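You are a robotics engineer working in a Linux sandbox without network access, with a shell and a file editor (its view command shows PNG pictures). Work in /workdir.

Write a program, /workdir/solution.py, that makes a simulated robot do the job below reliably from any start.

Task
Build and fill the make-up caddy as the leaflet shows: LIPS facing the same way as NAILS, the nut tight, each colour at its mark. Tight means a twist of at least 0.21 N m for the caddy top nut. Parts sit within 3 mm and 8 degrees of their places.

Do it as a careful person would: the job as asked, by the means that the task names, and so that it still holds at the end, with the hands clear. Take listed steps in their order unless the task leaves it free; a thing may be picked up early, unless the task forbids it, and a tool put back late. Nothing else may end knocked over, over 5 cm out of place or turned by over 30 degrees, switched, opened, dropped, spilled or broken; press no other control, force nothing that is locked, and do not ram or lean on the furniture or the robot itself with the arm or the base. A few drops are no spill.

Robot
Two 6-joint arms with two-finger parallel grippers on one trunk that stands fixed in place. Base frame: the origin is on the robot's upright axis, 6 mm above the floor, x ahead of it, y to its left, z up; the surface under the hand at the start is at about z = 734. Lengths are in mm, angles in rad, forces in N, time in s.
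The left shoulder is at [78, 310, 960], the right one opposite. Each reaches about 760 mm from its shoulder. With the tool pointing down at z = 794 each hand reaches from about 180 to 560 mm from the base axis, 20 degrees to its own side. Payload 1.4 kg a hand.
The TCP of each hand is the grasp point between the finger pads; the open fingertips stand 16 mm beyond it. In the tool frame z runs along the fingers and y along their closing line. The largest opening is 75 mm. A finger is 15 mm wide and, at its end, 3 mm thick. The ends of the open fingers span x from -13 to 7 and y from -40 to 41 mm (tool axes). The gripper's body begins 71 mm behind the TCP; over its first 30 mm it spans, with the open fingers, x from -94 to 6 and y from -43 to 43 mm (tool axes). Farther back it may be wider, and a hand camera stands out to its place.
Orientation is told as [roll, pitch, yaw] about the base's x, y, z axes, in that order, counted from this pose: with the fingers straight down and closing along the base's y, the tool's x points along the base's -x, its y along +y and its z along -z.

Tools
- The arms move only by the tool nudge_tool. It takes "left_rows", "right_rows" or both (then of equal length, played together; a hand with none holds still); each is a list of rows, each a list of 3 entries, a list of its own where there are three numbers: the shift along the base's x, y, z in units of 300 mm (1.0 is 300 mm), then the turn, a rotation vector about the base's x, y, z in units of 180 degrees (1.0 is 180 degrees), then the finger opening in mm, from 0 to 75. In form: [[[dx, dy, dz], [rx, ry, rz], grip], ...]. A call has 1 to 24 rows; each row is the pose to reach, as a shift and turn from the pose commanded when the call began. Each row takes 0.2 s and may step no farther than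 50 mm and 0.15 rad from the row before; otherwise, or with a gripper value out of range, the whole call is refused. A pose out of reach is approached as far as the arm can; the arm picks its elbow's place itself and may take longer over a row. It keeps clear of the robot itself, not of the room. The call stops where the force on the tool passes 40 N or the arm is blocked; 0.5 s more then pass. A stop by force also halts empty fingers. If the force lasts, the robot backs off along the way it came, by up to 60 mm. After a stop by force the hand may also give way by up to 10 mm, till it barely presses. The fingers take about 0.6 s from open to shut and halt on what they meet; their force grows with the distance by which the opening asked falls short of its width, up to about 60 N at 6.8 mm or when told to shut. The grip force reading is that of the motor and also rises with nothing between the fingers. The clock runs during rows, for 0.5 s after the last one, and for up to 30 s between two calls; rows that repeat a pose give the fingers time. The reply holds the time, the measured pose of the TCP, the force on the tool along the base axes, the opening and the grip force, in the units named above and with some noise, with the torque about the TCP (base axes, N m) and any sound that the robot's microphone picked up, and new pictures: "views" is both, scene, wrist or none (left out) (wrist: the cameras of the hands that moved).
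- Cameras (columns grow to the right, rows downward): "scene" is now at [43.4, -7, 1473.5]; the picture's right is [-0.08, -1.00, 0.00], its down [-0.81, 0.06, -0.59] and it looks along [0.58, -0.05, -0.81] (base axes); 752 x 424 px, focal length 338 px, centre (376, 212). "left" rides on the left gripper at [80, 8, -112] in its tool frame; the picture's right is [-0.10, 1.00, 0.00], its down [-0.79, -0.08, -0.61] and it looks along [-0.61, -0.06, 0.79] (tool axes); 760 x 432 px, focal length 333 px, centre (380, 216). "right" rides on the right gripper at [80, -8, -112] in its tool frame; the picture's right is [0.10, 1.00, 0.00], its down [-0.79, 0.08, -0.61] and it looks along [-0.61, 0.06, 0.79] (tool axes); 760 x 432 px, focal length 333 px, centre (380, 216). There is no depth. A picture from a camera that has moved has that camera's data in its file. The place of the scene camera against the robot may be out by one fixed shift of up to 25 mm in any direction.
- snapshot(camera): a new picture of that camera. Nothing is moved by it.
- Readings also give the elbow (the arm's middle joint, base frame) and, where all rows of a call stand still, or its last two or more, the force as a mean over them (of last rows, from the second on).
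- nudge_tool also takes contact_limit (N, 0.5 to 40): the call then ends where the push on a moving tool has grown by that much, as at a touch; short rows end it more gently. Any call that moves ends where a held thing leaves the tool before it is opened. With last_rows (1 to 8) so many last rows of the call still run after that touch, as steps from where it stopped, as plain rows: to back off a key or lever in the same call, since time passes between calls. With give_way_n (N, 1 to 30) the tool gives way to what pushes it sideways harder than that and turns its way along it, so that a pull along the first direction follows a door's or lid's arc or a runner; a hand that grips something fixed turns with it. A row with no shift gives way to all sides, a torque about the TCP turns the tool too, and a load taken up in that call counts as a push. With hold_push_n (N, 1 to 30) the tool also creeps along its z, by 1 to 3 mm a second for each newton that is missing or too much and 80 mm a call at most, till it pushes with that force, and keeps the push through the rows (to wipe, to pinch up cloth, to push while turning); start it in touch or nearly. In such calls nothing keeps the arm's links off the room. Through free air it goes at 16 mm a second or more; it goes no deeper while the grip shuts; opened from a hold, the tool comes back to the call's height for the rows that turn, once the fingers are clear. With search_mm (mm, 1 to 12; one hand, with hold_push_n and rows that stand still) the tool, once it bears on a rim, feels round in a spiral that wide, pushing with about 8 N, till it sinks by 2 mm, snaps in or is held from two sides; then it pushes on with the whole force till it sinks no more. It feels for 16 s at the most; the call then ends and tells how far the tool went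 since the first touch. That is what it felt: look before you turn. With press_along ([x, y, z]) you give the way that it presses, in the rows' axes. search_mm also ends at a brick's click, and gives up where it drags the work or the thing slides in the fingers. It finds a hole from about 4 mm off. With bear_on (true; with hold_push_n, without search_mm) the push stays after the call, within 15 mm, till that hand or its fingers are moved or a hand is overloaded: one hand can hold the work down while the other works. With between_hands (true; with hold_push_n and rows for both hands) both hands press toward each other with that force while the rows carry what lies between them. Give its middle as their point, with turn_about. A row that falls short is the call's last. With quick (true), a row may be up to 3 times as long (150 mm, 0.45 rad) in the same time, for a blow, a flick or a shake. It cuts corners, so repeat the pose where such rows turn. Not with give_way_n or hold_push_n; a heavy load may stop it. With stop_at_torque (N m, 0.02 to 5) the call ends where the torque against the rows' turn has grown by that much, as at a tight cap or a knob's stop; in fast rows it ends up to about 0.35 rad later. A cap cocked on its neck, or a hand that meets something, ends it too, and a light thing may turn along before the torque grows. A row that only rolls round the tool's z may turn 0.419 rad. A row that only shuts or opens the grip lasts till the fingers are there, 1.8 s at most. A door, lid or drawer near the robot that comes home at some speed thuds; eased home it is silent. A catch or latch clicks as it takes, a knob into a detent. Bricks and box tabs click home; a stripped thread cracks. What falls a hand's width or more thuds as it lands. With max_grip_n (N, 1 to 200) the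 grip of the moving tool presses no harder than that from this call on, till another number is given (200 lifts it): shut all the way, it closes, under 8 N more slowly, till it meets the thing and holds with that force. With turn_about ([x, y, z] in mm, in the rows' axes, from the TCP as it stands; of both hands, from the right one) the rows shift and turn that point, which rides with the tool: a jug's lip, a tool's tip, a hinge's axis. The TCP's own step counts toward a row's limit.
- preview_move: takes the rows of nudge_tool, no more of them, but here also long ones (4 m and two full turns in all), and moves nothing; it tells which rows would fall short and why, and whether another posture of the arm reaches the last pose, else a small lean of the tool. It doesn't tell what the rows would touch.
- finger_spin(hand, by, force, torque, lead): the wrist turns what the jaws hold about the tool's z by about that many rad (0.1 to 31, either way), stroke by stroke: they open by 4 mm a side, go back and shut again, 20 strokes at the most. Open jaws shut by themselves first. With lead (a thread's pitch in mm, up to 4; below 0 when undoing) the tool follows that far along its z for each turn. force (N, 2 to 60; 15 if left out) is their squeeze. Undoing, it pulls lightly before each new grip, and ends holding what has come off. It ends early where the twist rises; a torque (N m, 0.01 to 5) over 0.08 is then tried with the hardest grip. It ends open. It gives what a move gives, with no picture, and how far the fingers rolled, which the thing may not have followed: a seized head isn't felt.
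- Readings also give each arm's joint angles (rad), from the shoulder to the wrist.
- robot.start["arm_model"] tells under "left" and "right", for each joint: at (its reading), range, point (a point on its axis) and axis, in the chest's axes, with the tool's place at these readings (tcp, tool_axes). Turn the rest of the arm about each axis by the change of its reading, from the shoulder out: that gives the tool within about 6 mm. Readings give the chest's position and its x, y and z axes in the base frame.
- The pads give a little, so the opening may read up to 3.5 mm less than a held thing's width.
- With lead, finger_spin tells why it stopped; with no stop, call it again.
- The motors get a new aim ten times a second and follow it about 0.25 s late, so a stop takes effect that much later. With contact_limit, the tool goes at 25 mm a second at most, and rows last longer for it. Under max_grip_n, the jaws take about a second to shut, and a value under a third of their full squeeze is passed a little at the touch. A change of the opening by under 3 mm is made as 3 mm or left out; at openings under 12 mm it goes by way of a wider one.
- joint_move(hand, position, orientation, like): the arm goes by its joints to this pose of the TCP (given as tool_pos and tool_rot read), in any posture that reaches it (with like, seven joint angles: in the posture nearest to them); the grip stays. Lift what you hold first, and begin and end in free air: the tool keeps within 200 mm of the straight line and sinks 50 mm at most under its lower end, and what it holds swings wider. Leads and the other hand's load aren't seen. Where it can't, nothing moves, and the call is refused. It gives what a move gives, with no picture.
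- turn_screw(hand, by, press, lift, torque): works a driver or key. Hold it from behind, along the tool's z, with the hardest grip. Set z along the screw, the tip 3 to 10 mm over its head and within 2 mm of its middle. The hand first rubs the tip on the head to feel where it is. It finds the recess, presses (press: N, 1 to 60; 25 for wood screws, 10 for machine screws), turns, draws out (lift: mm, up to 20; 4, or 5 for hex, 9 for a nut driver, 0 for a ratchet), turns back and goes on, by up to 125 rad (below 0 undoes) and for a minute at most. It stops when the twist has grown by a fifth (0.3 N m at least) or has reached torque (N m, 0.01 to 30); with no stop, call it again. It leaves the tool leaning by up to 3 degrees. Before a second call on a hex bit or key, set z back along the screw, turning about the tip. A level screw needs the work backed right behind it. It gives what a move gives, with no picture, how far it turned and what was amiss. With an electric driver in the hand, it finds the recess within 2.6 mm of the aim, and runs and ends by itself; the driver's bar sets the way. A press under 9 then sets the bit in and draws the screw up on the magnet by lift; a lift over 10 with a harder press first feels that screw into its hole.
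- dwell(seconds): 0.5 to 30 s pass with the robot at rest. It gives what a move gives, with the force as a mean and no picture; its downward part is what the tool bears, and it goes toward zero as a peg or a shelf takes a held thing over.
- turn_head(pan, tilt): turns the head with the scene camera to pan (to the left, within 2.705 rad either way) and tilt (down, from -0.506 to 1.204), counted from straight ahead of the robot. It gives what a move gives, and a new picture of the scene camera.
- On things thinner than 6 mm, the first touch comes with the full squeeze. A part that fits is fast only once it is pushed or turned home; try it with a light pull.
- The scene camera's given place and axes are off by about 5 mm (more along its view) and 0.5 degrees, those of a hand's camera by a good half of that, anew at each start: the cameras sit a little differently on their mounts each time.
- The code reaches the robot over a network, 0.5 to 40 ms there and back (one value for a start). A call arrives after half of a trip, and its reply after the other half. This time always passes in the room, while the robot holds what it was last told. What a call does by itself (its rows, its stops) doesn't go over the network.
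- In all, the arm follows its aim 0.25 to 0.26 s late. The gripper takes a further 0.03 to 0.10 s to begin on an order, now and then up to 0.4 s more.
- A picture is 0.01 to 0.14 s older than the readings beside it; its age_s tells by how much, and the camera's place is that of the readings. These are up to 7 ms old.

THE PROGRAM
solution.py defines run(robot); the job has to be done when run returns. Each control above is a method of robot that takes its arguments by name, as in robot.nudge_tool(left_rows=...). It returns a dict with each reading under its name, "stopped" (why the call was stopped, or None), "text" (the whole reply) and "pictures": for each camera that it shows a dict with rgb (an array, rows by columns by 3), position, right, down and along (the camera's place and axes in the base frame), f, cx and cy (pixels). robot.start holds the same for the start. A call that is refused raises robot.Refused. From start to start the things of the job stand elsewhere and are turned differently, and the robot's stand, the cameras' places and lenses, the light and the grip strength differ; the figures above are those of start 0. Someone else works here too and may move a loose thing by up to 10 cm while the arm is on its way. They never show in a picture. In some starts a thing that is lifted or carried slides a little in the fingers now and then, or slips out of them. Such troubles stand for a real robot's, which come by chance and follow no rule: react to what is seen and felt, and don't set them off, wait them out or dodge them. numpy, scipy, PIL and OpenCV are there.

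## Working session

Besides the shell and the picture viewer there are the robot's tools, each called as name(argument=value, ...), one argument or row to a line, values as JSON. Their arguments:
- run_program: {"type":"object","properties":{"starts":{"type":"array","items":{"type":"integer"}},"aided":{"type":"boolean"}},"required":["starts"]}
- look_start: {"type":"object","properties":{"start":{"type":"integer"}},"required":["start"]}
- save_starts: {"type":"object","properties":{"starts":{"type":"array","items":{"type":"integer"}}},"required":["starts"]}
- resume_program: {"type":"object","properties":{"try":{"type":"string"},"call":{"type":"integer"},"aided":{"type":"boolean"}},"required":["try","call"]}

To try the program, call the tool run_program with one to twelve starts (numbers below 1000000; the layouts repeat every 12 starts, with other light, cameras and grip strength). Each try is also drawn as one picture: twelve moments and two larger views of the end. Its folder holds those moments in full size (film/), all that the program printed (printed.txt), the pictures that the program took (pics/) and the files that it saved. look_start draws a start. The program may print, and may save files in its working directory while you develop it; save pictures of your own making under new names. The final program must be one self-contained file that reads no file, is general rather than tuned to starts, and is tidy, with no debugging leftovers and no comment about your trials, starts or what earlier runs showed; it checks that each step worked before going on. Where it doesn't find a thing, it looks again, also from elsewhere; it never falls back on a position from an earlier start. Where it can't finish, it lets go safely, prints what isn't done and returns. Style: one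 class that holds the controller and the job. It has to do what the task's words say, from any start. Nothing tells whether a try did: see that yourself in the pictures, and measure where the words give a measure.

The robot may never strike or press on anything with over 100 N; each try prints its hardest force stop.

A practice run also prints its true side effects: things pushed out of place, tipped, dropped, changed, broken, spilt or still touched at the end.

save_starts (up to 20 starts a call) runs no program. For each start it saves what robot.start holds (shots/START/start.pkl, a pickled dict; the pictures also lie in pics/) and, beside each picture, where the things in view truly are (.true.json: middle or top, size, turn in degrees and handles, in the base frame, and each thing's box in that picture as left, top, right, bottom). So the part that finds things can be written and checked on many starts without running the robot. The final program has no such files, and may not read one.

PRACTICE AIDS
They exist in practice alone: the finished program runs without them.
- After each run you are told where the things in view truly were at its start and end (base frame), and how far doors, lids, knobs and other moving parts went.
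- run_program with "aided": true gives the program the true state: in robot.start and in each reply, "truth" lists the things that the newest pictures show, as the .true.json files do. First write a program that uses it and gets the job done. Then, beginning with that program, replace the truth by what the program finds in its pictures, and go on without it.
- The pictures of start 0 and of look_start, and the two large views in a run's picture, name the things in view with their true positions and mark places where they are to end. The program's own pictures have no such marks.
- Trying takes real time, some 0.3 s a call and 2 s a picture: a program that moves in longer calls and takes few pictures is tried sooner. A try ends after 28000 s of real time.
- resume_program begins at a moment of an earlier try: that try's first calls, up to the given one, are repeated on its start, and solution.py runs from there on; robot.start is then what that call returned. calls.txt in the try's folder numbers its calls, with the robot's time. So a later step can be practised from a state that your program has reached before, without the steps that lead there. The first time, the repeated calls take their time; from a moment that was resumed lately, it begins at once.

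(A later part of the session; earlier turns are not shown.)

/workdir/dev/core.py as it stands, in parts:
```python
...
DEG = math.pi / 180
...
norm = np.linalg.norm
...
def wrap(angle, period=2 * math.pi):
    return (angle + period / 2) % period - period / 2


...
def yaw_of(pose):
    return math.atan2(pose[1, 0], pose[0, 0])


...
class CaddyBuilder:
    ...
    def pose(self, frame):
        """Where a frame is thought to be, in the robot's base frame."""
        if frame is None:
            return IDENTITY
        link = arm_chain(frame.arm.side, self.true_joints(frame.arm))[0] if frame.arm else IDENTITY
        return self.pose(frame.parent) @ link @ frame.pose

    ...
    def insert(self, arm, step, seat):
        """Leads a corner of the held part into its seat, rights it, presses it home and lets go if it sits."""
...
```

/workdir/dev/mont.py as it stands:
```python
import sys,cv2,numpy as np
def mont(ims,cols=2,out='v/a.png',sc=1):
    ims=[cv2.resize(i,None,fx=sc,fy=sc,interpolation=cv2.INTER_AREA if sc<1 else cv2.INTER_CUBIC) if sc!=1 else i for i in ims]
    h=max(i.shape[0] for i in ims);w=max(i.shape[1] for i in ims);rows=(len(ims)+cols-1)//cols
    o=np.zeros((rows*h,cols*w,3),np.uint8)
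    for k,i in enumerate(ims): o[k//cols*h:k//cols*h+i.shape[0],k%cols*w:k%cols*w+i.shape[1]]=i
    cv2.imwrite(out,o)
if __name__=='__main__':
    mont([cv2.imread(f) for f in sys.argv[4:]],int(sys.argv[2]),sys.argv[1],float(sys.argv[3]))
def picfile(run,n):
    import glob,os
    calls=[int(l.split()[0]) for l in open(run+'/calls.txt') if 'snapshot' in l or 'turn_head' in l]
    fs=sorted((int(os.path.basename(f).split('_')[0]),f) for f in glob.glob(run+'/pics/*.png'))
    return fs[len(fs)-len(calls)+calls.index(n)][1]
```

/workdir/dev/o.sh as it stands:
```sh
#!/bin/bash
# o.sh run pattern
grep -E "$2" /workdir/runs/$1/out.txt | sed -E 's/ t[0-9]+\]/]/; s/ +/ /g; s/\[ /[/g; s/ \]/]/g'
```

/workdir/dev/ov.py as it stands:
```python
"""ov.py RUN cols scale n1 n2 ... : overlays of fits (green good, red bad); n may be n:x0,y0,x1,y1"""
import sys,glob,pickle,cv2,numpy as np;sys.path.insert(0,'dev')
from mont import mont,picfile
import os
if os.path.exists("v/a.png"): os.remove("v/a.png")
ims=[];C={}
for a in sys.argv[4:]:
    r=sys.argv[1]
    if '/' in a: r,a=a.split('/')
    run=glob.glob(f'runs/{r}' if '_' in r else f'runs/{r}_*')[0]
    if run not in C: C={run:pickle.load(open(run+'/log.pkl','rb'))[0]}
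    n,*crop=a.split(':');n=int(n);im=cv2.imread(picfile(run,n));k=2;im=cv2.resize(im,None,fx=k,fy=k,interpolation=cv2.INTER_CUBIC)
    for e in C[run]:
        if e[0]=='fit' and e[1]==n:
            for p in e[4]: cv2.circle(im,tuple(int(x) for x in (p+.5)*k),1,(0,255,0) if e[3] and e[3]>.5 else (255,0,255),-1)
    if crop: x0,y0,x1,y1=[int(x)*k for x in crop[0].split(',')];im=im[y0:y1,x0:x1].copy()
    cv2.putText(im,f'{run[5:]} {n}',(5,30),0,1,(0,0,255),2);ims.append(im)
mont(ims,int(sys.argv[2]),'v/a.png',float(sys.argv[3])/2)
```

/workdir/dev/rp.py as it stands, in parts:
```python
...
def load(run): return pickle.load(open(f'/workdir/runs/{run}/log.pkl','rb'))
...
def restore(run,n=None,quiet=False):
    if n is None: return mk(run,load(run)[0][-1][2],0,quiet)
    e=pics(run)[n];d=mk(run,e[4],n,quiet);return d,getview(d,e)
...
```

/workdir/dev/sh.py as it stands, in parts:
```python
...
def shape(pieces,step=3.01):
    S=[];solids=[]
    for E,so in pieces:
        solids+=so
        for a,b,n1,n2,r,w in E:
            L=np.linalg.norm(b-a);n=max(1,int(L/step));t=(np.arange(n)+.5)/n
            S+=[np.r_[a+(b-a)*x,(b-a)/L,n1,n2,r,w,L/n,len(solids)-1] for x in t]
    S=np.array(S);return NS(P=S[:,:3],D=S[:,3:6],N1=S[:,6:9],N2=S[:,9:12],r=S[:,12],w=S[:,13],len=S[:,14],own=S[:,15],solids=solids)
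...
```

run_program(
  starts=[24,25,26,27,28,29,30,31,32,33,34,35],
  aided=true,
)

```text
start 24: the program ran to its end; ended at 72 s after 48 calls; force stops 0; side effects: none; picture: runs/017_start24/film.png
truly, at the start (base frame, mm): caddy base middle [544.0, -30.0, 803.0], turned -16.0 degrees; caddy divider middle [478.0, 287.0, 790.0], turned -93.0 degrees; caddy divider middle [513.0, 286.0, 790.0], turned -93.0 degrees; caddy divider middle [548.0, 284.0, 790.0], turned -93.0 degrees; caddy divider middle [583.0, 283.0, 790.0], turned -93.0 degrees; teal nail varnish middle [584.0, -369.0, 784.0], turned -83.0 degrees; yellow nail varnish middle [586.0, -269.0, 784.0], turned -103.0 degrees; blue nail varnish middle [633.0, -420.0, 784.0], turned -76.0 degrees; green nail varnish middle [635.0, -320.0, 784.0], turned -96.0 degrees; caddy top tier middle [720.0, 246.0, 768.0], turned 9.0 degrees; beige square lipstick middle [510.0, -342.0, 784.0], turned -91.0 degrees; pink square lipstick middle [448.0, -406.0, 784.0], turned -91.0 degrees; orange square lipstick middle [511.0, -277.0, 784.0], turned -91.0 degrees; red square lipstick middle [450.0, -341.0, 784.0], turned -91.0 degrees; purple square lipstick middle [508.0, -407.0, 784.0], turned -91.0 degrees; brown square lipstick middle [451.0, -276.0, 784.0], turned -91.0 degrees
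truly, at the end (base frame, mm): caddy base middle [544.0, -30.0, 803.0], turned -16.0 degrees; caddy divider middle [478.0, 287.0, 790.0], turned -93.0 degrees; caddy divider middle [513.0, 286.0, 790.0], turned -93.0 degrees; caddy divider middle [548.0, 284.0, 790.0], turned -93.0 degrees; caddy divider middle [583.0, 283.0, 790.0], turned -93.0 degrees; teal nail varnish middle [584.0, -369.0, 784.0], turned -83.0 degrees; yellow nail varnish middle [586.0, -269.0, 784.0], turned -103.0 degrees; blue nail varnish middle [633.0, -420.0, 784.0], turned -76.0 degrees; green nail varnish middle [635.0, -320.0, 784.0], turned -96.0 degrees; caddy top tier middle [720.0, 246.0, 768.0], turned 9.0 degrees; beige square lipstick middle [510.0, -342.0, 784.0], turned -91.0 degrees; pink square lipstick middle [448.0, -406.0, 784.0], turned -91.0 degrees; orange square lipstick middle [511.0, -277.0, 784.0], turned -91.0 degrees; red square lipstick middle [450.0, -341.0, 784.0], turned -91.0 degrees; purple square lipstick middle [508.0, -407.0, 784.0], turned -91.0 degrees; brown square lipstick middle [451.0, -276.0, 784.0], turned -91.0 degrees

start 25: the program ran to its end; ended at 71 s after 46 calls; force stops 0; side effects: none; picture: runs/017_start25/film.png
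truly, at the start (base frame, mm): caddy base middle [490.0, -249.0, 804.0], turned -79.0 degrees; caddy divider middle [450.0, 95.0, 791.0], turned -101.0 degrees; caddy divider middle [484.0, 88.0, 791.0], turned -101.0 degrees; caddy divider middle [519.0, 81.0, 791.0], turned -101.0 degrees; caddy divider middle [553.0, 75.0, 791.0], turned -101.0 degrees; teal nail varnish middle [446.0, -558.0, 785.0], turned -100.0 degrees; yellow nail varnish middle [478.0, -463.0, 785.0], turned -120.0 degrees; blue nail varnish middle [478.0, -621.0, 785.0], turned -93.0 degrees; green nail varnish middle [510.0, -527.0, 785.0], turned -113.0 degrees; caddy top tier middle [667.0, 134.0, 768.0], turned 110.0 degrees; beige square lipstick middle [383.0, -511.0, 785.0], turned -108.0 degrees; pink square lipstick middle [306.0, -553.0, 785.0], turned -108.0 degrees; orange square lipstick middle [404.0, -449.0, 785.0], turned -108.0 degrees; red square lipstick middle [326.0, -492.0, 785.0], turned -108.0 degrees; purple square lipstick middle [363.0, -572.0, 785.0], turned -108.0 degrees; brown square lipstick middle [347.0, -430.0, 785.0], turned -108.0 degrees
truly, at the end (base frame, mm): caddy base middle [490.0, -249.0, 804.0], turned -79.0 degrees; caddy divider middle [450.0, 95.0, 791.0], turned -101.0 degrees; caddy divider middle [484.0, 88.0, 791.0], turned -101.0 degrees; caddy divider middle [519.0, 81.0, 791.0], turned -101.0 degrees; caddy divider middle [553.0, 75.0, 791.0], turned -101.0 degrees; teal nail varnish middle [446.0, -558.0, 785.0], turned -100.0 degrees; yellow nail varnish middle [478.0, -463.0, 785.0], turned -120.0 degrees; blue nail varnish middle [478.0, -621.0, 785.0], turned -93.0 degrees; green nail varnish middle [510.0, -527.0, 785.0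], turned -113.0 degrees; caddy top tier middle [667.0, 134.0, 768.0], turned 110.0 degrees; beige square lipstick middle [383.0, -511.0, 785.0], turned -108.0 degrees; pink square lipstick middle [306.0, -553.0, 785.0], turned -108.0 degrees; orange square lipstick middle [404.0, -449.0, 785.0], turned -108.0 degrees; red square lipstick middle [326.0, -492.0, 785.0], turned -108.0 degrees; purple square lipstick middle [363.0, -572.0, 785.0], turned -108.0 degrees; brown square lipstick middle [347.0, -430.0, 785.0], turned -108.0 degrees

start 26: the program ran to its end; ended at 73 s after 50 calls; force stops 0; side effects: none; picture: runs/017_start26/film.png
truly, at the start (base frame, mm): caddy base middle [492.0, 21.0, 800.0], turned -158.0 degrees; caddy divider middle [388.0, 367.0, 786.0], turned -84.0 degrees; caddy divider middle [423.0, 370.0, 786.0], turned -84.0 degrees; caddy divider middle [458.0, 374.0, 786.0], turned -84.0 degrees; caddy divider middle [493.0, 378.0, 786.0], turned -84.0 degrees; teal nail varnish middle [634.0, -260.0, 781.0], turned -76.0 degrees; yellow nail varnish middle [624.0, -161.0, 781.0], turned -96.0 degrees; blue nail varnish middle [688.0, -305.0, 781.0], turned -69.0 degrees; green nail varnish middle [678.0, -205.0, 781.0], turned -89.0 degrees; caddy top tier middle [580.0, 343.0, 765.0], turned -99.0 degrees; beige square lipstick middle [557.0, -242.0, 781.0], turned -84.0 degrees; pink square lipstick middle [503.0, -313.0, 781.0], turned -84.0 degrees; orange square lipstick middle [550.0, -178.0, 781.0], turned -84.0 degrees; red square lipstick middle [497.0, -248.0, 781.0], turned -84.0 degrees; purple square lipstick middle [563.0, -307.0, 781.0], turned -84.0 degrees; brown square lipstick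 middle [490.0, -184.0, 781.0], turned -84.0 degrees
truly, at the end (base frame, mm): caddy base middle [492.0, 21.0, 800.0], turned -158.0 degrees; caddy divider middle [388.0, 367.0, 786.0], turned -84.0 degrees; caddy divider middle [423.0, 370.0, 786.0], turned -84.0 degrees; caddy divider middle [458.0, 374.0, 786.0], turned -84.0 degrees; caddy divider middle [493.0, 378.0, 786.0], turned -84.0 degrees; teal nail varnish middle [634.0, -260.0, 781.0], turned -76.0 degrees; yellow nail varnish middle [624.0, -161.0, 781.0], turned -96.0 degrees; blue nail varnish middle [688.0, -305.0, 781.0], turned -69.0 degrees; green nail varnish middle [678.0, -205.0, 781.0], turned -89.0 degrees; caddy top tier middle [580.0, 343.0, 765.0], turned -99.0 degrees; beige square lipstick middle [557.0, -242.0, 781.0], turned -84.0 degrees; pink square lipstick middle [503.0, -313.0, 781.0], turned -84.0 degrees; orange square lipstick middle [550.0, -178.0, 781.0], turned -84.0 degrees; red square lipstick middle [497.0, -248.0, 781.0], turned -84.0 degrees; purple square lipstick middle [563.0, -307.0, 781.0], turned -84.0 degrees; brown square lipstick middle [490.0, -184.0, 781.0], turned -84.0 degrees

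start 27: the program ran to its end; ended at 84 s after 58 calls; force stops 0; side effects: none; picture: runs/017_start27/film.png
truly, at the start (base frame, mm): caddy base middle [494.0, -63.0, 799.0], turned -97.0 degrees; caddy divider middle [480.0, 280.0, 785.0], turned -93.0 degrees; caddy divider middle [515.0, 278.0, 785.0], turned -93.0 degrees; caddy divider middle [550.0, 276.0, 785.0], turned -93.0 degrees; caddy divider middle [585.0, 275.0, 785.0], turned -93.0 degrees; teal nail varnish middle [555.0, -355.0, 779.0], turned -82.0 degrees; yellow nail varnish middle [555.0, -255.0, 779.0], turned -102.0 degrees; blue nail varnish middle [605.0, -405.0, 779.0], turned -75.0 degrees; green nail varnish middle [605.0, -305.0, 779.0], turned -95.0 degrees; caddy top tier middle [683.0, 308.0, 763.0], turned -43.0 degrees; beige square lipstick middle [480.0, -329.0, 779.0], turned -90.0 degrees; pink square lipstick middle [420.0, -394.0, 779.0], turned -90.0 degrees; orange square lipstick middle [480.0, -264.0, 779.0], turned -90.0 degrees; red square lipstick middle [420.0, -329.0, 779.0], turned -90.0 degrees; purple square lipstick middle [480.0, -394.0, 779.0], turned -90.0 degrees; brown square lipstick middle [420.0, -264.0, 779.0], turned -90.0 degrees
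truly, at the end (base frame, mm): caddy base middle [494.0, -63.0, 799.0], turned -97.0 degrees; caddy divider middle [480.0, 280.0, 785.0], turned -93.0 degrees; caddy divider middle [515.0, 278.0, 785.0], turned -93.0 degrees; caddy divider middle [550.0, 276.0, 785.0], turned -93.0 degrees; caddy divider middle [585.0, 275.0, 785.0], turned -93.0 degrees; teal nail varnish middle [555.0, -355.0, 779.0], turned -82.0 degrees; yellow nail varnish middle [555.0, -255.0, 779.0], turned -102.0 degrees; blue nail varnish middle [605.0, -405.0, 779.0], turned -75.0 degrees; green nail varnish middle [605.0, -305.0, 779.0], turned -95.0 degrees; caddy top tier middle [683.0, 308.0, 763.0], turned -43.0 degrees; beige square lipstick middle [480.0, -329.0, 779.0], turned -90.0 degrees; pink square lipstick middle [420.0, -394.0, 779.0], turned -90.0 degrees; orange square lipstick middle [480.0, -264.0, 779.0], turned -90.0 degrees; red square lipstick middle [420.0, -329.0, 779.0], turned -90.0 degrees; purple square lipstick middle [480.0, -394.0, 779.0], turned -90.0 degrees; brown square lipstick middle [420.0, -264.0, 779.0], turned -90.0 degrees

start 28: the program ran to its end; ended at 67 s after 46 calls; force stops 0; side effects: none; picture: runs/017_start28/film.png
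truly, at the start (base frame, mm): caddy base middle [505.0, -37.0, 799.0], turned -107.0 degrees; caddy divider middle [407.0, 276.0, 785.0], turned -83.0 degrees; caddy divider middle [441.0, 280.0, 785.0], turned -83.0 degrees; caddy divider middle [476.0, 284.0, 785.0], turned -83.0 degrees; caddy divider middle [511.0, 288.0, 785.0], turned -83.0 degrees; teal nail varnish middle [632.0, -347.0, 780.0], turned -77.0 degrees; yellow nail varnish middle [623.0, -248.0, 780.0], turned -97.0 degrees; blue nail varnish middle [686.0, -392.0, 780.0], turned -70.0 degrees; green nail varnish middle [677.0, -293.0, 780.0], turned -90.0 degrees; caddy top tier middle [622.0, 367.0, 764.0], turned 28.0 degrees; beige square lipstick middle [555.0, -329.0, 780.0], turned -85.0 degrees; pink square lipstick middle [501.0, -399.0, 780.0], turned -85.0 degrees; orange square lipstick middle [549.0, -264.0, 780.0], turned -85.0 degrees; red square lipstick middle [495.0, -334.0, 780.0], turned -85.0 degrees; purple square lipstick middle [561.0, -394.0, 780.0], turned -85.0 degrees; brown square lipstick middle [489.0, -270.0, 780.0], turned -85.0 degrees
truly, at the end (base frame, mm): caddy base middle [505.0, -37.0, 799.0], turned -107.0 degrees; caddy divider middle [407.0, 276.0, 785.0], turned -83.0 degrees; caddy divider middle [441.0, 280.0, 785.0], turned -83.0 degrees; caddy divider middle [476.0, 284.0, 785.0], turned -83.0 degrees; caddy divider middle [511.0, 288.0, 785.0], turned -83.0 degrees; teal nail varnish middle [632.0, -347.0, 780.0], turned -77.0 degrees; yellow nail varnish middle [623.0, -248.0, 780.0], turned -97.0 degrees; blue nail varnish middle [686.0, -392.0, 780.0], turned -70.0 degrees; green nail varnish middle [677.0, -293.0, 780.0], turned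 -90.0 degrees; caddy top tier middle [622.0, 367.0, 764.0], turned 28.0 degrees; beige square lipstick middle [555.0, -329.0, 780.0], turned -85.0 degrees; pink square lipstick middle [501.0, -399.0, 780.0], turned -85.0 degrees; orange square lipstick middle [549.0, -264.0, 780.0], turned -85.0 degrees; red square lipstick middle [495.0, -334.0, 780.0], turned -85.0 degrees; purple square lipstick middle [561.0, -394.0, 780.0], turned -85.0 degrees; brown square lipstick middle [489.0, -270.0, 780.0], turned -85.0 degrees

start 29: the program ran to its end; ended at 70 s after 46 calls; force stops 0; side effects: none; picture: runs/017_start29/film.png
truly, at the start (base frame, mm): caddy base middle [476.0, 43.0, 807.0], turned 135.0 degrees; caddy divider middle [434.0, 359.0, 794.0], turned -88.0 degrees; caddy divider middle [469.0, 360.0, 794.0], turned -88.0 degrees; caddy divider middle [504.0, 362.0, 794.0], turned -88.0 degrees; caddy divider middle [539.0, 363.0, 794.0], turned -88.0 degrees; teal nail varnish middle [608.0, -267.0, 788.0], turned -79.0 degrees; yellow nail varnish middle [603.0, -167.0, 788.0], turned -99.0 degrees; blue nail varnish middle [660.0, -315.0, 788.0], turned -72.0 degrees; green nail varnish middle [655.0, -215.0, 788.0], turned -92.0 degrees; caddy top tier middle [628.0, 403.0, 772.0], turned 57.0 degrees; beige square lipstick middle [532.0, -246.0, 788.0], turned -87.0 degrees; pink square lipstick middle [475.0, -314.0, 788.0], turned -87.0 degrees; orange square lipstick middle [528.0, -181.0, 788.0], turned -87.0 degrees; red square lipstick middle [472.0, -249.0, 788.0], turned -87.0 degrees; purple square lipstick middle [535.0, -311.0, 788.0], turned -87.0 degrees; brown square lipstick middle [469.0, -184.0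, 788.0], turned -87.0 degrees
truly, at the end (base frame, mm): caddy base middle [476.0, 43.0, 807.0], turned 135.0 degrees; caddy divider middle [434.0, 359.0, 794.0], turned -88.0 degrees; caddy divider middle [469.0, 360.0, 794.0], turned -88.0 degrees; caddy divider middle [504.0, 362.0, 794.0], turned -88.0 degrees; caddy divider middle [539.0, 363.0, 794.0], turned -88.0 degrees; teal nail varnish middle [608.0, -267.0, 788.0], turned -79.0 degrees; yellow nail varnish middle [603.0, -167.0, 788.0], turned -99.0 degrees; blue nail varnish middle [660.0, -315.0, 788.0], turned -72.0 degrees; green nail varnish middle [655.0, -215.0, 788.0], turned -92.0 degrees; caddy top tier middle [628.0, 403.0, 772.0], turned 57.0 degrees; beige square lipstick middle [532.0, -246.0, 788.0], turned -87.0 degrees; pink square lipstick middle [475.0, -314.0, 788.0], turned -87.0 degrees; orange square lipstick middle [528.0, -181.0, 788.0], turned -87.0 degrees; red square lipstick middle [472.0, -249.0, 788.0], turned -87.0 degrees; purple square lipstick middle [535.0, -311.0, 788.0], turned -87.0 degrees; brown square lipstick middle [469.0, -184.0, 788.0], turned -87.0 degrees

start 30: the program ran to its end; ended at 68 s after 46 calls; force stops 0; side effects: none; picture: runs/017_start30/film.png
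truly, at the start (base frame, mm): caddy base middle [544.0, -52.0, 808.0], turned -106.0 degrees; caddy divider middle [465.0, 296.0, 794.0], turned -93.0 degrees; caddy divider middle [500.0, 295.0, 794.0], turned -93.0 degrees; caddy divider middle [535.0, 293.0, 794.0], turned -93.0 degrees; caddy divider middle [570.0, 291.0, 794.0], turned -93.0 degrees; teal nail varnish middle [572.0, -353.0, 789.0], turned -78.0 degrees; yellow nail varnish middle [565.0, -253.0, 789.0], turned -98.0 degrees; blue nail varnish middle [625.0, -399.0, 789.0], turned -71.0 degrees; green nail varnish middle [618.0, -299.0, 789.0], turned -91.0 degrees; caddy top tier middle [684.0, 343.0, 773.0], turned -120.0 degrees; beige square lipstick middle [495.0, -333.0, 789.0], turned -86.0 degrees; pink square lipstick middle [440.0, -402.0, 789.0], turned -86.0 degrees; orange square lipstick middle [491.0, -268.0, 789.0], turned -86.0 degrees; red square lipstick middle [435.0, -337.0, 789.0], turned -86.0 degrees; purple square lipstick middle [500.0, -398.0, 789.0], turned -86.0 degrees; brown square lipstick middle [431.0, -272.0, 789.0], turned -86.0 degrees
truly, at the end (base frame, mm): caddy base middle [544.0, -52.0, 808.0], turned -106.0 degrees; caddy divider middle [465.0, 296.0, 794.0], turned -93.0 degrees; caddy divider middle [500.0, 295.0, 794.0], turned -93.0 degrees; caddy divider middle [535.0, 293.0, 794.0], turned -93.0 degrees; caddy divider middle [570.0, 291.0, 794.0], turned -93.0 degrees; teal nail varnish middle [572.0, -353.0, 789.0], turned -78.0 degrees; yellow nail varnish middle [565.0, -253.0, 789.0], turned -98.0 degrees; blue nail varnish middle [625.0, -399.0, 789.0], turned -71.0 degrees; green nail varnish middle [618.0, -299.0, 789.0], turned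 -91.0 degrees; caddy top tier middle [684.0, 343.0, 773.0], turned -120.0 degrees; beige square lipstick middle [495.0, -333.0, 789.0], turned -86.0 degrees; pink square lipstick middle [440.0, -402.0, 789.0], turned -86.0 degrees; orange square lipstick middle [491.0, -268.0, 789.0], turned -86.0 degrees; red square lipstick middle [435.0, -337.0, 789.0], turned -86.0 degrees; purple square lipstick middle [500.0, -398.0, 789.0], turned -86.0 degrees; brown square lipstick middle [431.0, -272.0, 789.0], turned -86.0 degrees

start 31: the program ran to its end; ended at 76 s after 52 calls; force stops 0; side effects: none; picture: runs/017_start31/film.png
truly, at the start (base frame, mm): caddy base middle [539.0, -39.0, 795.0], turned 28.0 degrees; caddy divider middle [387.0, 303.0, 781.0], turned -83.0 degrees; caddy divider middle [422.0, 307.0, 781.0], turned -83.0 degrees; caddy divider middle [457.0, 311.0, 781.0], turned -83.0 degrees; caddy divider middle [491.0, 316.0, 781.0], turned -83.0 degrees; teal nail varnish middle [598.0, -332.0, 775.0], turned -74.0 degrees; yellow nail varnish middle [584.0, -233.0, 775.0], turned -94.0 degrees; blue nail varnish middle [654.0, -375.0, 775.0], turned -67.0 degrees; green nail varnish middle [640.0, -276.0, 775.0], turned -87.0 degrees; caddy top tier middle [582.0, 344.0, 759.0], turned -146.0 degrees; beige square lipstick middle [520.0, -318.0, 775.0], turned -82.0 degrees; pink square lipstick middle [469.0, -390.0, 775.0], turned -82.0 degrees; orange square lipstick middle [511.0, -253.0, 775.0], turned -82.0 degrees; red square lipstick middle [461.0, -326.0, 775.0], turned -82.0 degrees; purple square lipstick middle [529.0, -382.0, 775.0], turned -82.0 degrees; brown square lipstick middle [452.0,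 -261.0, 775.0], turned -82.0 degrees
truly, at the end (base frame, mm): caddy base middle [539.0, -39.0, 795.0], turned 28.0 degrees; caddy divider middle [387.0, 303.0, 781.0], turned -83.0 degrees; caddy divider middle [422.0, 307.0, 781.0], turned -83.0 degrees; caddy divider middle [457.0, 311.0, 781.0], turned -83.0 degrees; caddy divider middle [491.0, 316.0, 781.0], turned -83.0 degrees; teal nail varnish middle [598.0, -332.0, 775.0], turned -74.0 degrees; yellow nail varnish middle [584.0, -233.0, 775.0], turned -94.0 degrees; blue nail varnish middle [654.0, -375.0, 775.0], turned -67.0 degrees; green nail varnish middle [640.0, -276.0, 775.0], turned -87.0 degrees; caddy top tier middle [582.0, 344.0, 759.0], turned -146.0 degrees; beige square lipstick middle [520.0, -318.0, 775.0], turned -82.0 degrees; pink square lipstick middle [469.0, -390.0, 775.0], turned -82.0 degrees; orange square lipstick middle [511.0, -253.0, 775.0], turned -82.0 degrees; red square lipstick middle [461.0, -326.0, 775.0], turned -82.0 degrees; purple square lipstick middle [529.0, -382.0, 775.0], turned -82.0 degrees; brown square lipstick middle [452.0, -261.0, 775.0], turned -82.0 degrees

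start 32: the program ran to its end; ended at 93 s after 58 calls; force stops 0; side effects: none; picture: runs/017_start32/film.png
truly, at the start (base frame, mm): caddy base middle [484.0, -96.0, 801.0], turned 124.0 degrees; caddy divider middle [442.0, 240.0, 788.0], turned -88.0 degrees; caddy divider middle [477.0, 241.0, 788.0], turned -88.0 degrees; caddy divider middle [512.0, 243.0, 788.0], turned -88.0 degrees; caddy divider middle [547.0, 244.0, 788.0], turned -88.0 degrees; teal nail varnish middle [605.0, -402.0, 782.0], turned -83.0 degrees; yellow nail varnish middle [607.0, -302.0, 782.0], turned -103.0 degrees; blue nail varnish middle [654.0, -453.0, 782.0], turned -76.0 degrees; green nail varnish middle [656.0, -353.0, 782.0], turned -96.0 degrees; caddy top tier middle [692.0, 198.0, 766.0], turned -179.0 degrees; beige square lipstick middle [531.0, -376.0, 782.0], turned -91.0 degrees; pink square lipstick middle [469.0, -439.0, 782.0], turned -91.0 degrees; orange square lipstick middle [532.0, -311.0, 782.0], turned -91.0 degrees; red square lipstick middle [471.0, -374.0, 782.0], turned -91.0 degrees; purple square lipstick middle [529.0, -441.0, 782.0], turned -91.0 degrees; brown square lipstick middle [472.0, -309.0, 782.0], turned -91.0 degrees
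truly, at the end (base frame, mm): caddy base middle [484.0, -96.0, 801.0], turned 124.0 degrees; caddy divider middle [442.0, 240.0, 788.0], turned -88.0 degrees; caddy divider middle [477.0, 241.0, 788.0], turned -88.0 degrees; caddy divider middle [512.0, 243.0, 788.0], turned -88.0 degrees; caddy divider middle [547.0, 244.0, 788.0], turned -88.0 degrees; teal nail varnish middle [605.0, -402.0, 782.0], turned -83.0 degrees; yellow nail varnish middle [607.0, -302.0, 782.0], turned -103.0 degrees; blue nail varnish middle [654.0, -453.0, 782.0], turned -76.0 degrees; green nail varnish middle [656.0, -353.0, 782.0], turned -96.0 degrees; caddy top tier middle [692.0, 198.0, 766.0], turned -179.0 degrees; beige square lipstick middle [531.0, -376.0, 782.0], turned -91.0 degrees; pink square lipstick middle [469.0, -439.0, 782.0], turned -91.0 degrees; orange square lipstick middle [532.0, -311.0, 782.0], turned -91.0 degrees; red square lipstick middle [471.0, -374.0, 782.0], turned -91.0 degrees; purple square lipstick middle [529.0, -441.0, 782.0], turned -91.0 degrees; brown square lipstick middle [472.0, -309.0, 782.0], turned -91.0 degrees

start 33: the program ran to its end; ended at 78 s after 52 calls; force stops 0; side effects: none; picture: runs/017_start33/film.png
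truly, at the start (base frame, mm): caddy base middle [494.0, -59.0, 809.0], turned 109.0 degrees; caddy divider middle [343.0, 286.0, 795.0], turned -69.0 degrees; caddy divider middle [376.0, 299.0, 795.0], turned -69.0 degrees; caddy divider middle [408.0, 312.0, 795.0], turned -69.0 degrees; caddy divider middle [441.0, 324.0, 795.0], turned -69.0 degrees; teal nail varnish middle [643.0, -309.0, 789.0], turned -70.0 degrees; yellow nail varnish middle [623.0, -211.0, 789.0], turned -90.0 degrees; blue nail varnish middle [702.0, -347.0, 789.0], turned -63.0 degrees; green nail varnish middle [682.0, -249.0, 789.0], turned -83.0 degrees; caddy top tier middle [574.0, 205.0, 773.0], turned 14.0 degrees; beige square lipstick middle [565.0, -299.0, 789.0], turned -78.0 degrees; pink square lipstick middle [519.0, -375.0, 789.0], turned -78.0 degrees; orange square lipstick middle [551.0, -236.0, 789.0], turned -78.0 degrees; red square lipstick middle [506.0, -312.0, 789.0], turned -78.0 degrees; purple square lipstick middle [578.0, -363.0, 789.0], turned -78.0 degrees; brown square lipstick middle [493.0, -248.0, 789.0], turned -78.0 degrees
truly, at the end (base frame, mm): caddy base middle [494.0, -59.0, 809.0], turned 109.0 degrees; caddy divider middle [343.0, 286.0, 795.0], turned -69.0 degrees; caddy divider middle [376.0, 299.0, 795.0], turned -69.0 degrees; caddy divider middle [408.0, 312.0, 795.0], turned -69.0 degrees; caddy divider middle [441.0, 324.0, 795.0], turned -69.0 degrees; teal nail varnish middle [643.0, -309.0, 789.0], turned -70.0 degrees; yellow nail varnish middle [623.0, -211.0, 789.0], turned -90.0 degrees; blue nail varnish middle [702.0, -347.0, 789.0], turned -63.0 degrees; green nail varnish middle [682.0, -249.0, 789.0], turned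 -83.0 degrees; caddy top tier middle [574.0, 205.0, 773.0], turned 14.0 degrees; beige square lipstick middle [565.0, -299.0, 789.0], turned -78.0 degrees; pink square lipstick middle [519.0, -375.0, 789.0], turned -78.0 degrees; orange square lipstick middle [551.0, -236.0, 789.0], turned -78.0 degrees; red square lipstick middle [506.0, -312.0, 789.0], turned -78.0 degrees; purple square lipstick middle [578.0, -363.0, 789.0], turned -78.0 degrees; brown square lipstick middle [493.0, -248.0, 789.0], turned -78.0 degrees

start 34: the program ran to its end; ended at 69 s after 46 calls; force stops 0; side effects: none; picture: runs/017_start34/film.png
truly, at the start (base frame, mm): caddy base middle [521.0, -185.0, 794.0], turned -1.0 degrees; caddy divider middle [441.0, 237.0, 780.0], turned -96.0 degrees; caddy divider middle [476.0, 234.0, 780.0], turned -96.0 degrees; caddy divider middle [510.0, 230.0, 780.0], turned -96.0 degrees; caddy divider middle [545.0, 227.0, 780.0], turned -96.0 degrees; teal nail varnish middle [542.0, -456.0, 775.0], turned -87.0 degrees; yellow nail varnish middle [551.0, -357.0, 775.0], turned -107.0 degrees; blue nail varnish middle [588.0, -510.0, 775.0], turned -80.0 degrees; green nail varnish middle [596.0, -411.0, 775.0], turned -100.0 degrees; caddy top tier middle [688.0, 189.0, 758.0], turned -178.0 degrees; beige square lipstick middle [469.0, -425.0, 775.0], turned -95.0 degrees; pink square lipstick middle [404.0, -484.0, 775.0], turned -95.0 degrees; orange square lipstick middle [475.0, -360.0, 775.0], turned -95.0 degrees; red square lipstick middle [410.0, -420.0, 775.0], turned -95.0 degrees; purple square lipstick middle [464.0, -490.0, 775.0], turned -95.0 degrees; brown square lipstick middle [415.0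, -355.0, 775.0], turned -95.0 degrees
truly, at the end (base frame, mm): caddy base middle [521.0, -185.0, 794.0], turned -1.0 degrees; caddy divider middle [441.0, 237.0, 780.0], turned -96.0 degrees; caddy divider middle [476.0, 234.0, 780.0], turned -96.0 degrees; caddy divider middle [510.0, 230.0, 780.0], turned -96.0 degrees; caddy divider middle [545.0, 227.0, 780.0], turned -96.0 degrees; teal nail varnish middle [542.0, -456.0, 775.0], turned -87.0 degrees; yellow nail varnish middle [551.0, -357.0, 775.0], turned -107.0 degrees; blue nail varnish middle [588.0, -510.0, 775.0], turned -80.0 degrees; green nail varnish middle [596.0, -411.0, 775.0], turned -100.0 degrees; caddy top tier middle [688.0, 189.0, 758.0], turned -178.0 degrees; beige square lipstick middle [469.0, -425.0, 775.0], turned -95.0 degrees; pink square lipstick middle [404.0, -484.0, 775.0], turned -95.0 degrees; orange square lipstick middle [475.0, -360.0, 775.0], turned -95.0 degrees; red square lipstick middle [410.0, -420.0, 775.0], turned -95.0 degrees; purple square lipstick middle [464.0, -490.0, 775.0], turned -95.0 degrees; brown square lipstick middle [415.0, -355.0, 775.0], turned -95.0 degrees

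start 35: the program ran to its end; ended at 111 s after 68 calls; force stops 0; side effects: none; picture: runs/017_start35/film.png
truly, at the start (base frame, mm): caddy base middle [508.0, 42.0, 810.0], turned -162.0 degrees; caddy divider middle [403.0, 356.0, 797.0], turned -85.0 degrees; caddy divider middle [438.0, 358.0, 797.0], turned -85.0 degrees; caddy divider middle [473.0, 361.0, 797.0], turned -85.0 degrees; caddy divider middle [508.0, 364.0, 797.0], turned -85.0 degrees; teal nail varnish middle [548.0, -287.0, 791.0], turned -79.0 degrees; yellow nail varnish middle [543.0, -187.0, 791.0], turned -99.0 degrees; blue nail varnish middle [600.0, -334.0, 791.0], turned -72.0 degrees; green nail varnish middle [595.0, -234.0, 791.0], turned -92.0 degrees; caddy top tier middle [603.0, 420.0, 775.0], turned 146.0 degrees; beige square lipstick middle [471.0, -266.0, 791.0], turned -87.0 degrees; pink square lipstick middle [415.0, -333.0, 791.0], turned -87.0 degrees; orange square lipstick middle [468.0, -201.0, 791.0], turned -87.0 degrees; red square lipstick middle [412.0, -269.0, 791.0], turned -87.0 degrees; purple square lipstick middle [475.0, -330.0, 791.0], turned -87.0 degrees; brown square lipstick middle [408.0, -204.0, 791.0], turned -87.0 degrees
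truly, at the end (base frame, mm): caddy base middle [508.0, 42.0, 810.0], turned -162.0 degrees; caddy divider middle [403.0, 356.0, 797.0], turned -85.0 degrees; caddy divider middle [438.0, 358.0, 797.0], turned -85.0 degrees; caddy divider middle [473.0, 361.0, 797.0], turned -85.0 degrees; caddy divider middle [508.0, 364.0, 797.0], turned -85.0 degrees; teal nail varnish middle [548.0, -287.0, 791.0], turned -79.0 degrees; yellow nail varnish middle [543.0, -187.0, 791.0], turned -99.0 degrees; blue nail varnish middle [600.0, -334.0, 791.0], turned -72.0 degrees; green nail varnish middle [595.0, -234.0, 791.0], turned -92.0 degrees; caddy top tier middle [603.0, 420.0, 775.0], turned 146.0 degrees; beige square lipstick middle [471.0, -266.0, 791.0], turned -87.0 degrees; pink square lipstick middle [415.0, -333.0, 791.0], turned -87.0 degrees; orange square lipstick middle [468.0, -201.0, 791.0], turned -87.0 degrees; red square lipstick middle [412.0, -269.0, 791.0], turned -87.0 degrees; purple square lipstick middle [475.0, -330.0, 791.0], turned -87.0 degrees; brown square lipstick middle [408.0, -204.0, 791.0], turned -87.0 degrees
Traceback (most recent call last):
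  File "solution.py", line 1885, in run
    try: d.run()
         ~~~~~^^
  File "solution.py", line 1924, in xrun
    s.survey(); s.steps = s.list_steps()
    ~~~~~~~~^^
  File "solution.py", line 1893, in f
    before and before(s, *a, **k); r = getattr(CaddyBuilder, name)(s, *a, **k); after and after(s, r, *a, **k); return r
                                       ~~~~~~~~~~~~~~~~~~~~~~~~~~~^^^^^^^^^^^^
  File "solution.py", line 1258, in survey
    raise RuntimeError("not found: " + ", ".join(thing.name for thing in things if not thing.found))
RuntimeError: not found: tier
```

```bash
cd /workdir; cat > dev/ck.py <<'EOF'
"""ck.py RUNPREFIX: survey estimate against logged truth"""
import sys; sys.path.insert(0,'/workdir/dev')
from rp import *
for r in sorted(glob.glob('/workdir/runs/'+sys.argv[1]+'*')):
    run=os.path.basename(r); d=restore(run,None,True); T={}
    for e in load(run)[0]:
        if e[0]=='pic':
            for t in e[5] or []: T[t['name'],round(t['centre'][0]/8) if 'divider' in t['name'] else 0]=t
    out=[];errs=[]
    for t in d.things:
        if t.kind in('tray',): continue
        c=[x for x in T.values() if t.kind in x['name'] and 'tray' not in x['name'] and (t.kind not in('lipstick','varnish') or t.colour in x['name'])]
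        if not t.found: out.append(t.name+' MISSING'); continue
        if not c: continue
        P=d.pose(t);x=min(c,key=lambda x:norm(x['centre'][:2]-P[:2,3]));e=norm(x['centre'][:2]-P[:2,3]);y=wrap(yaw_of(P)/DEG-x['yaw'],360 if t.shape.spots else 360/t.shape.turns)
        errs.append(e)
        if e>22 or abs(y)>6: out.append(f'{t.name} {e:.0f} {y:.0f}')
    print(run,len(errs),'max',round(max(errs)),out, [l.split(']',1)[1].strip()[5:] for l in open(r+'/out.txt') if 'PICK' in l and (l.strip().endswith(']') or float(l.split()[-1])>6)])
EOF
python3 dev/ck.py 017; dev/o.sh 017_start35 'hunt tier' | tr '\n' ' '; python3 dev/ov.py 017_start35 3 0.75 $(dev/o.sh 017_start35 'hunt tier' | sed -E 's/\[([0-9]+).*/\1/' | uniq | head -6)
```

```text
017_start24 16 max 11 [] []
017_start25 16 max 16 [] ['tier 0 []']
017_start26 16 max 12 [] ['nut 0 []']
017_start27 16 max 4 [] ['tier 1 10.3', 'nut 0 []']
017_start28 16 max 9 [] ['nut 0 []']
017_start29 16 max 7 [] ['nut 0 []']
017_start30 16 max 5 [] ['tier 7 6.9', 'nut 0 []']
017_start31 16 max 7 [] ['nut 0 []']
017_start32 16 max 13 [] ['nut 0 []']
017_start33 16 max 9 [] []
017_start34 16 max 13 [] ['nut 0 []']
017_start35 15 max 8 ['tier MISSING'] []
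[42] hunt tier False 0.45  [44] hunt tier False 0.45  [46] hunt tier False 0.44  [48] hunt tier False 0.35  [50] hunt tier False 0.48  [52] hunt tier False 0.46  [54] hunt tier False 0.58  [54] hunt tier False 0.58  [56] hunt tier False 0.51  [58] hunt tier False 0.6  [58] hunt tier False 0.6  [60] hunt tier False 0.56  [60] hunt tier False 0.56  [62] hunt tier False 0.48  [64] hunt tier False 0.51  [66] hunt tier False 0.46  [68] hunt tier False 0.53  [68] hunt tier False 0.53  
```

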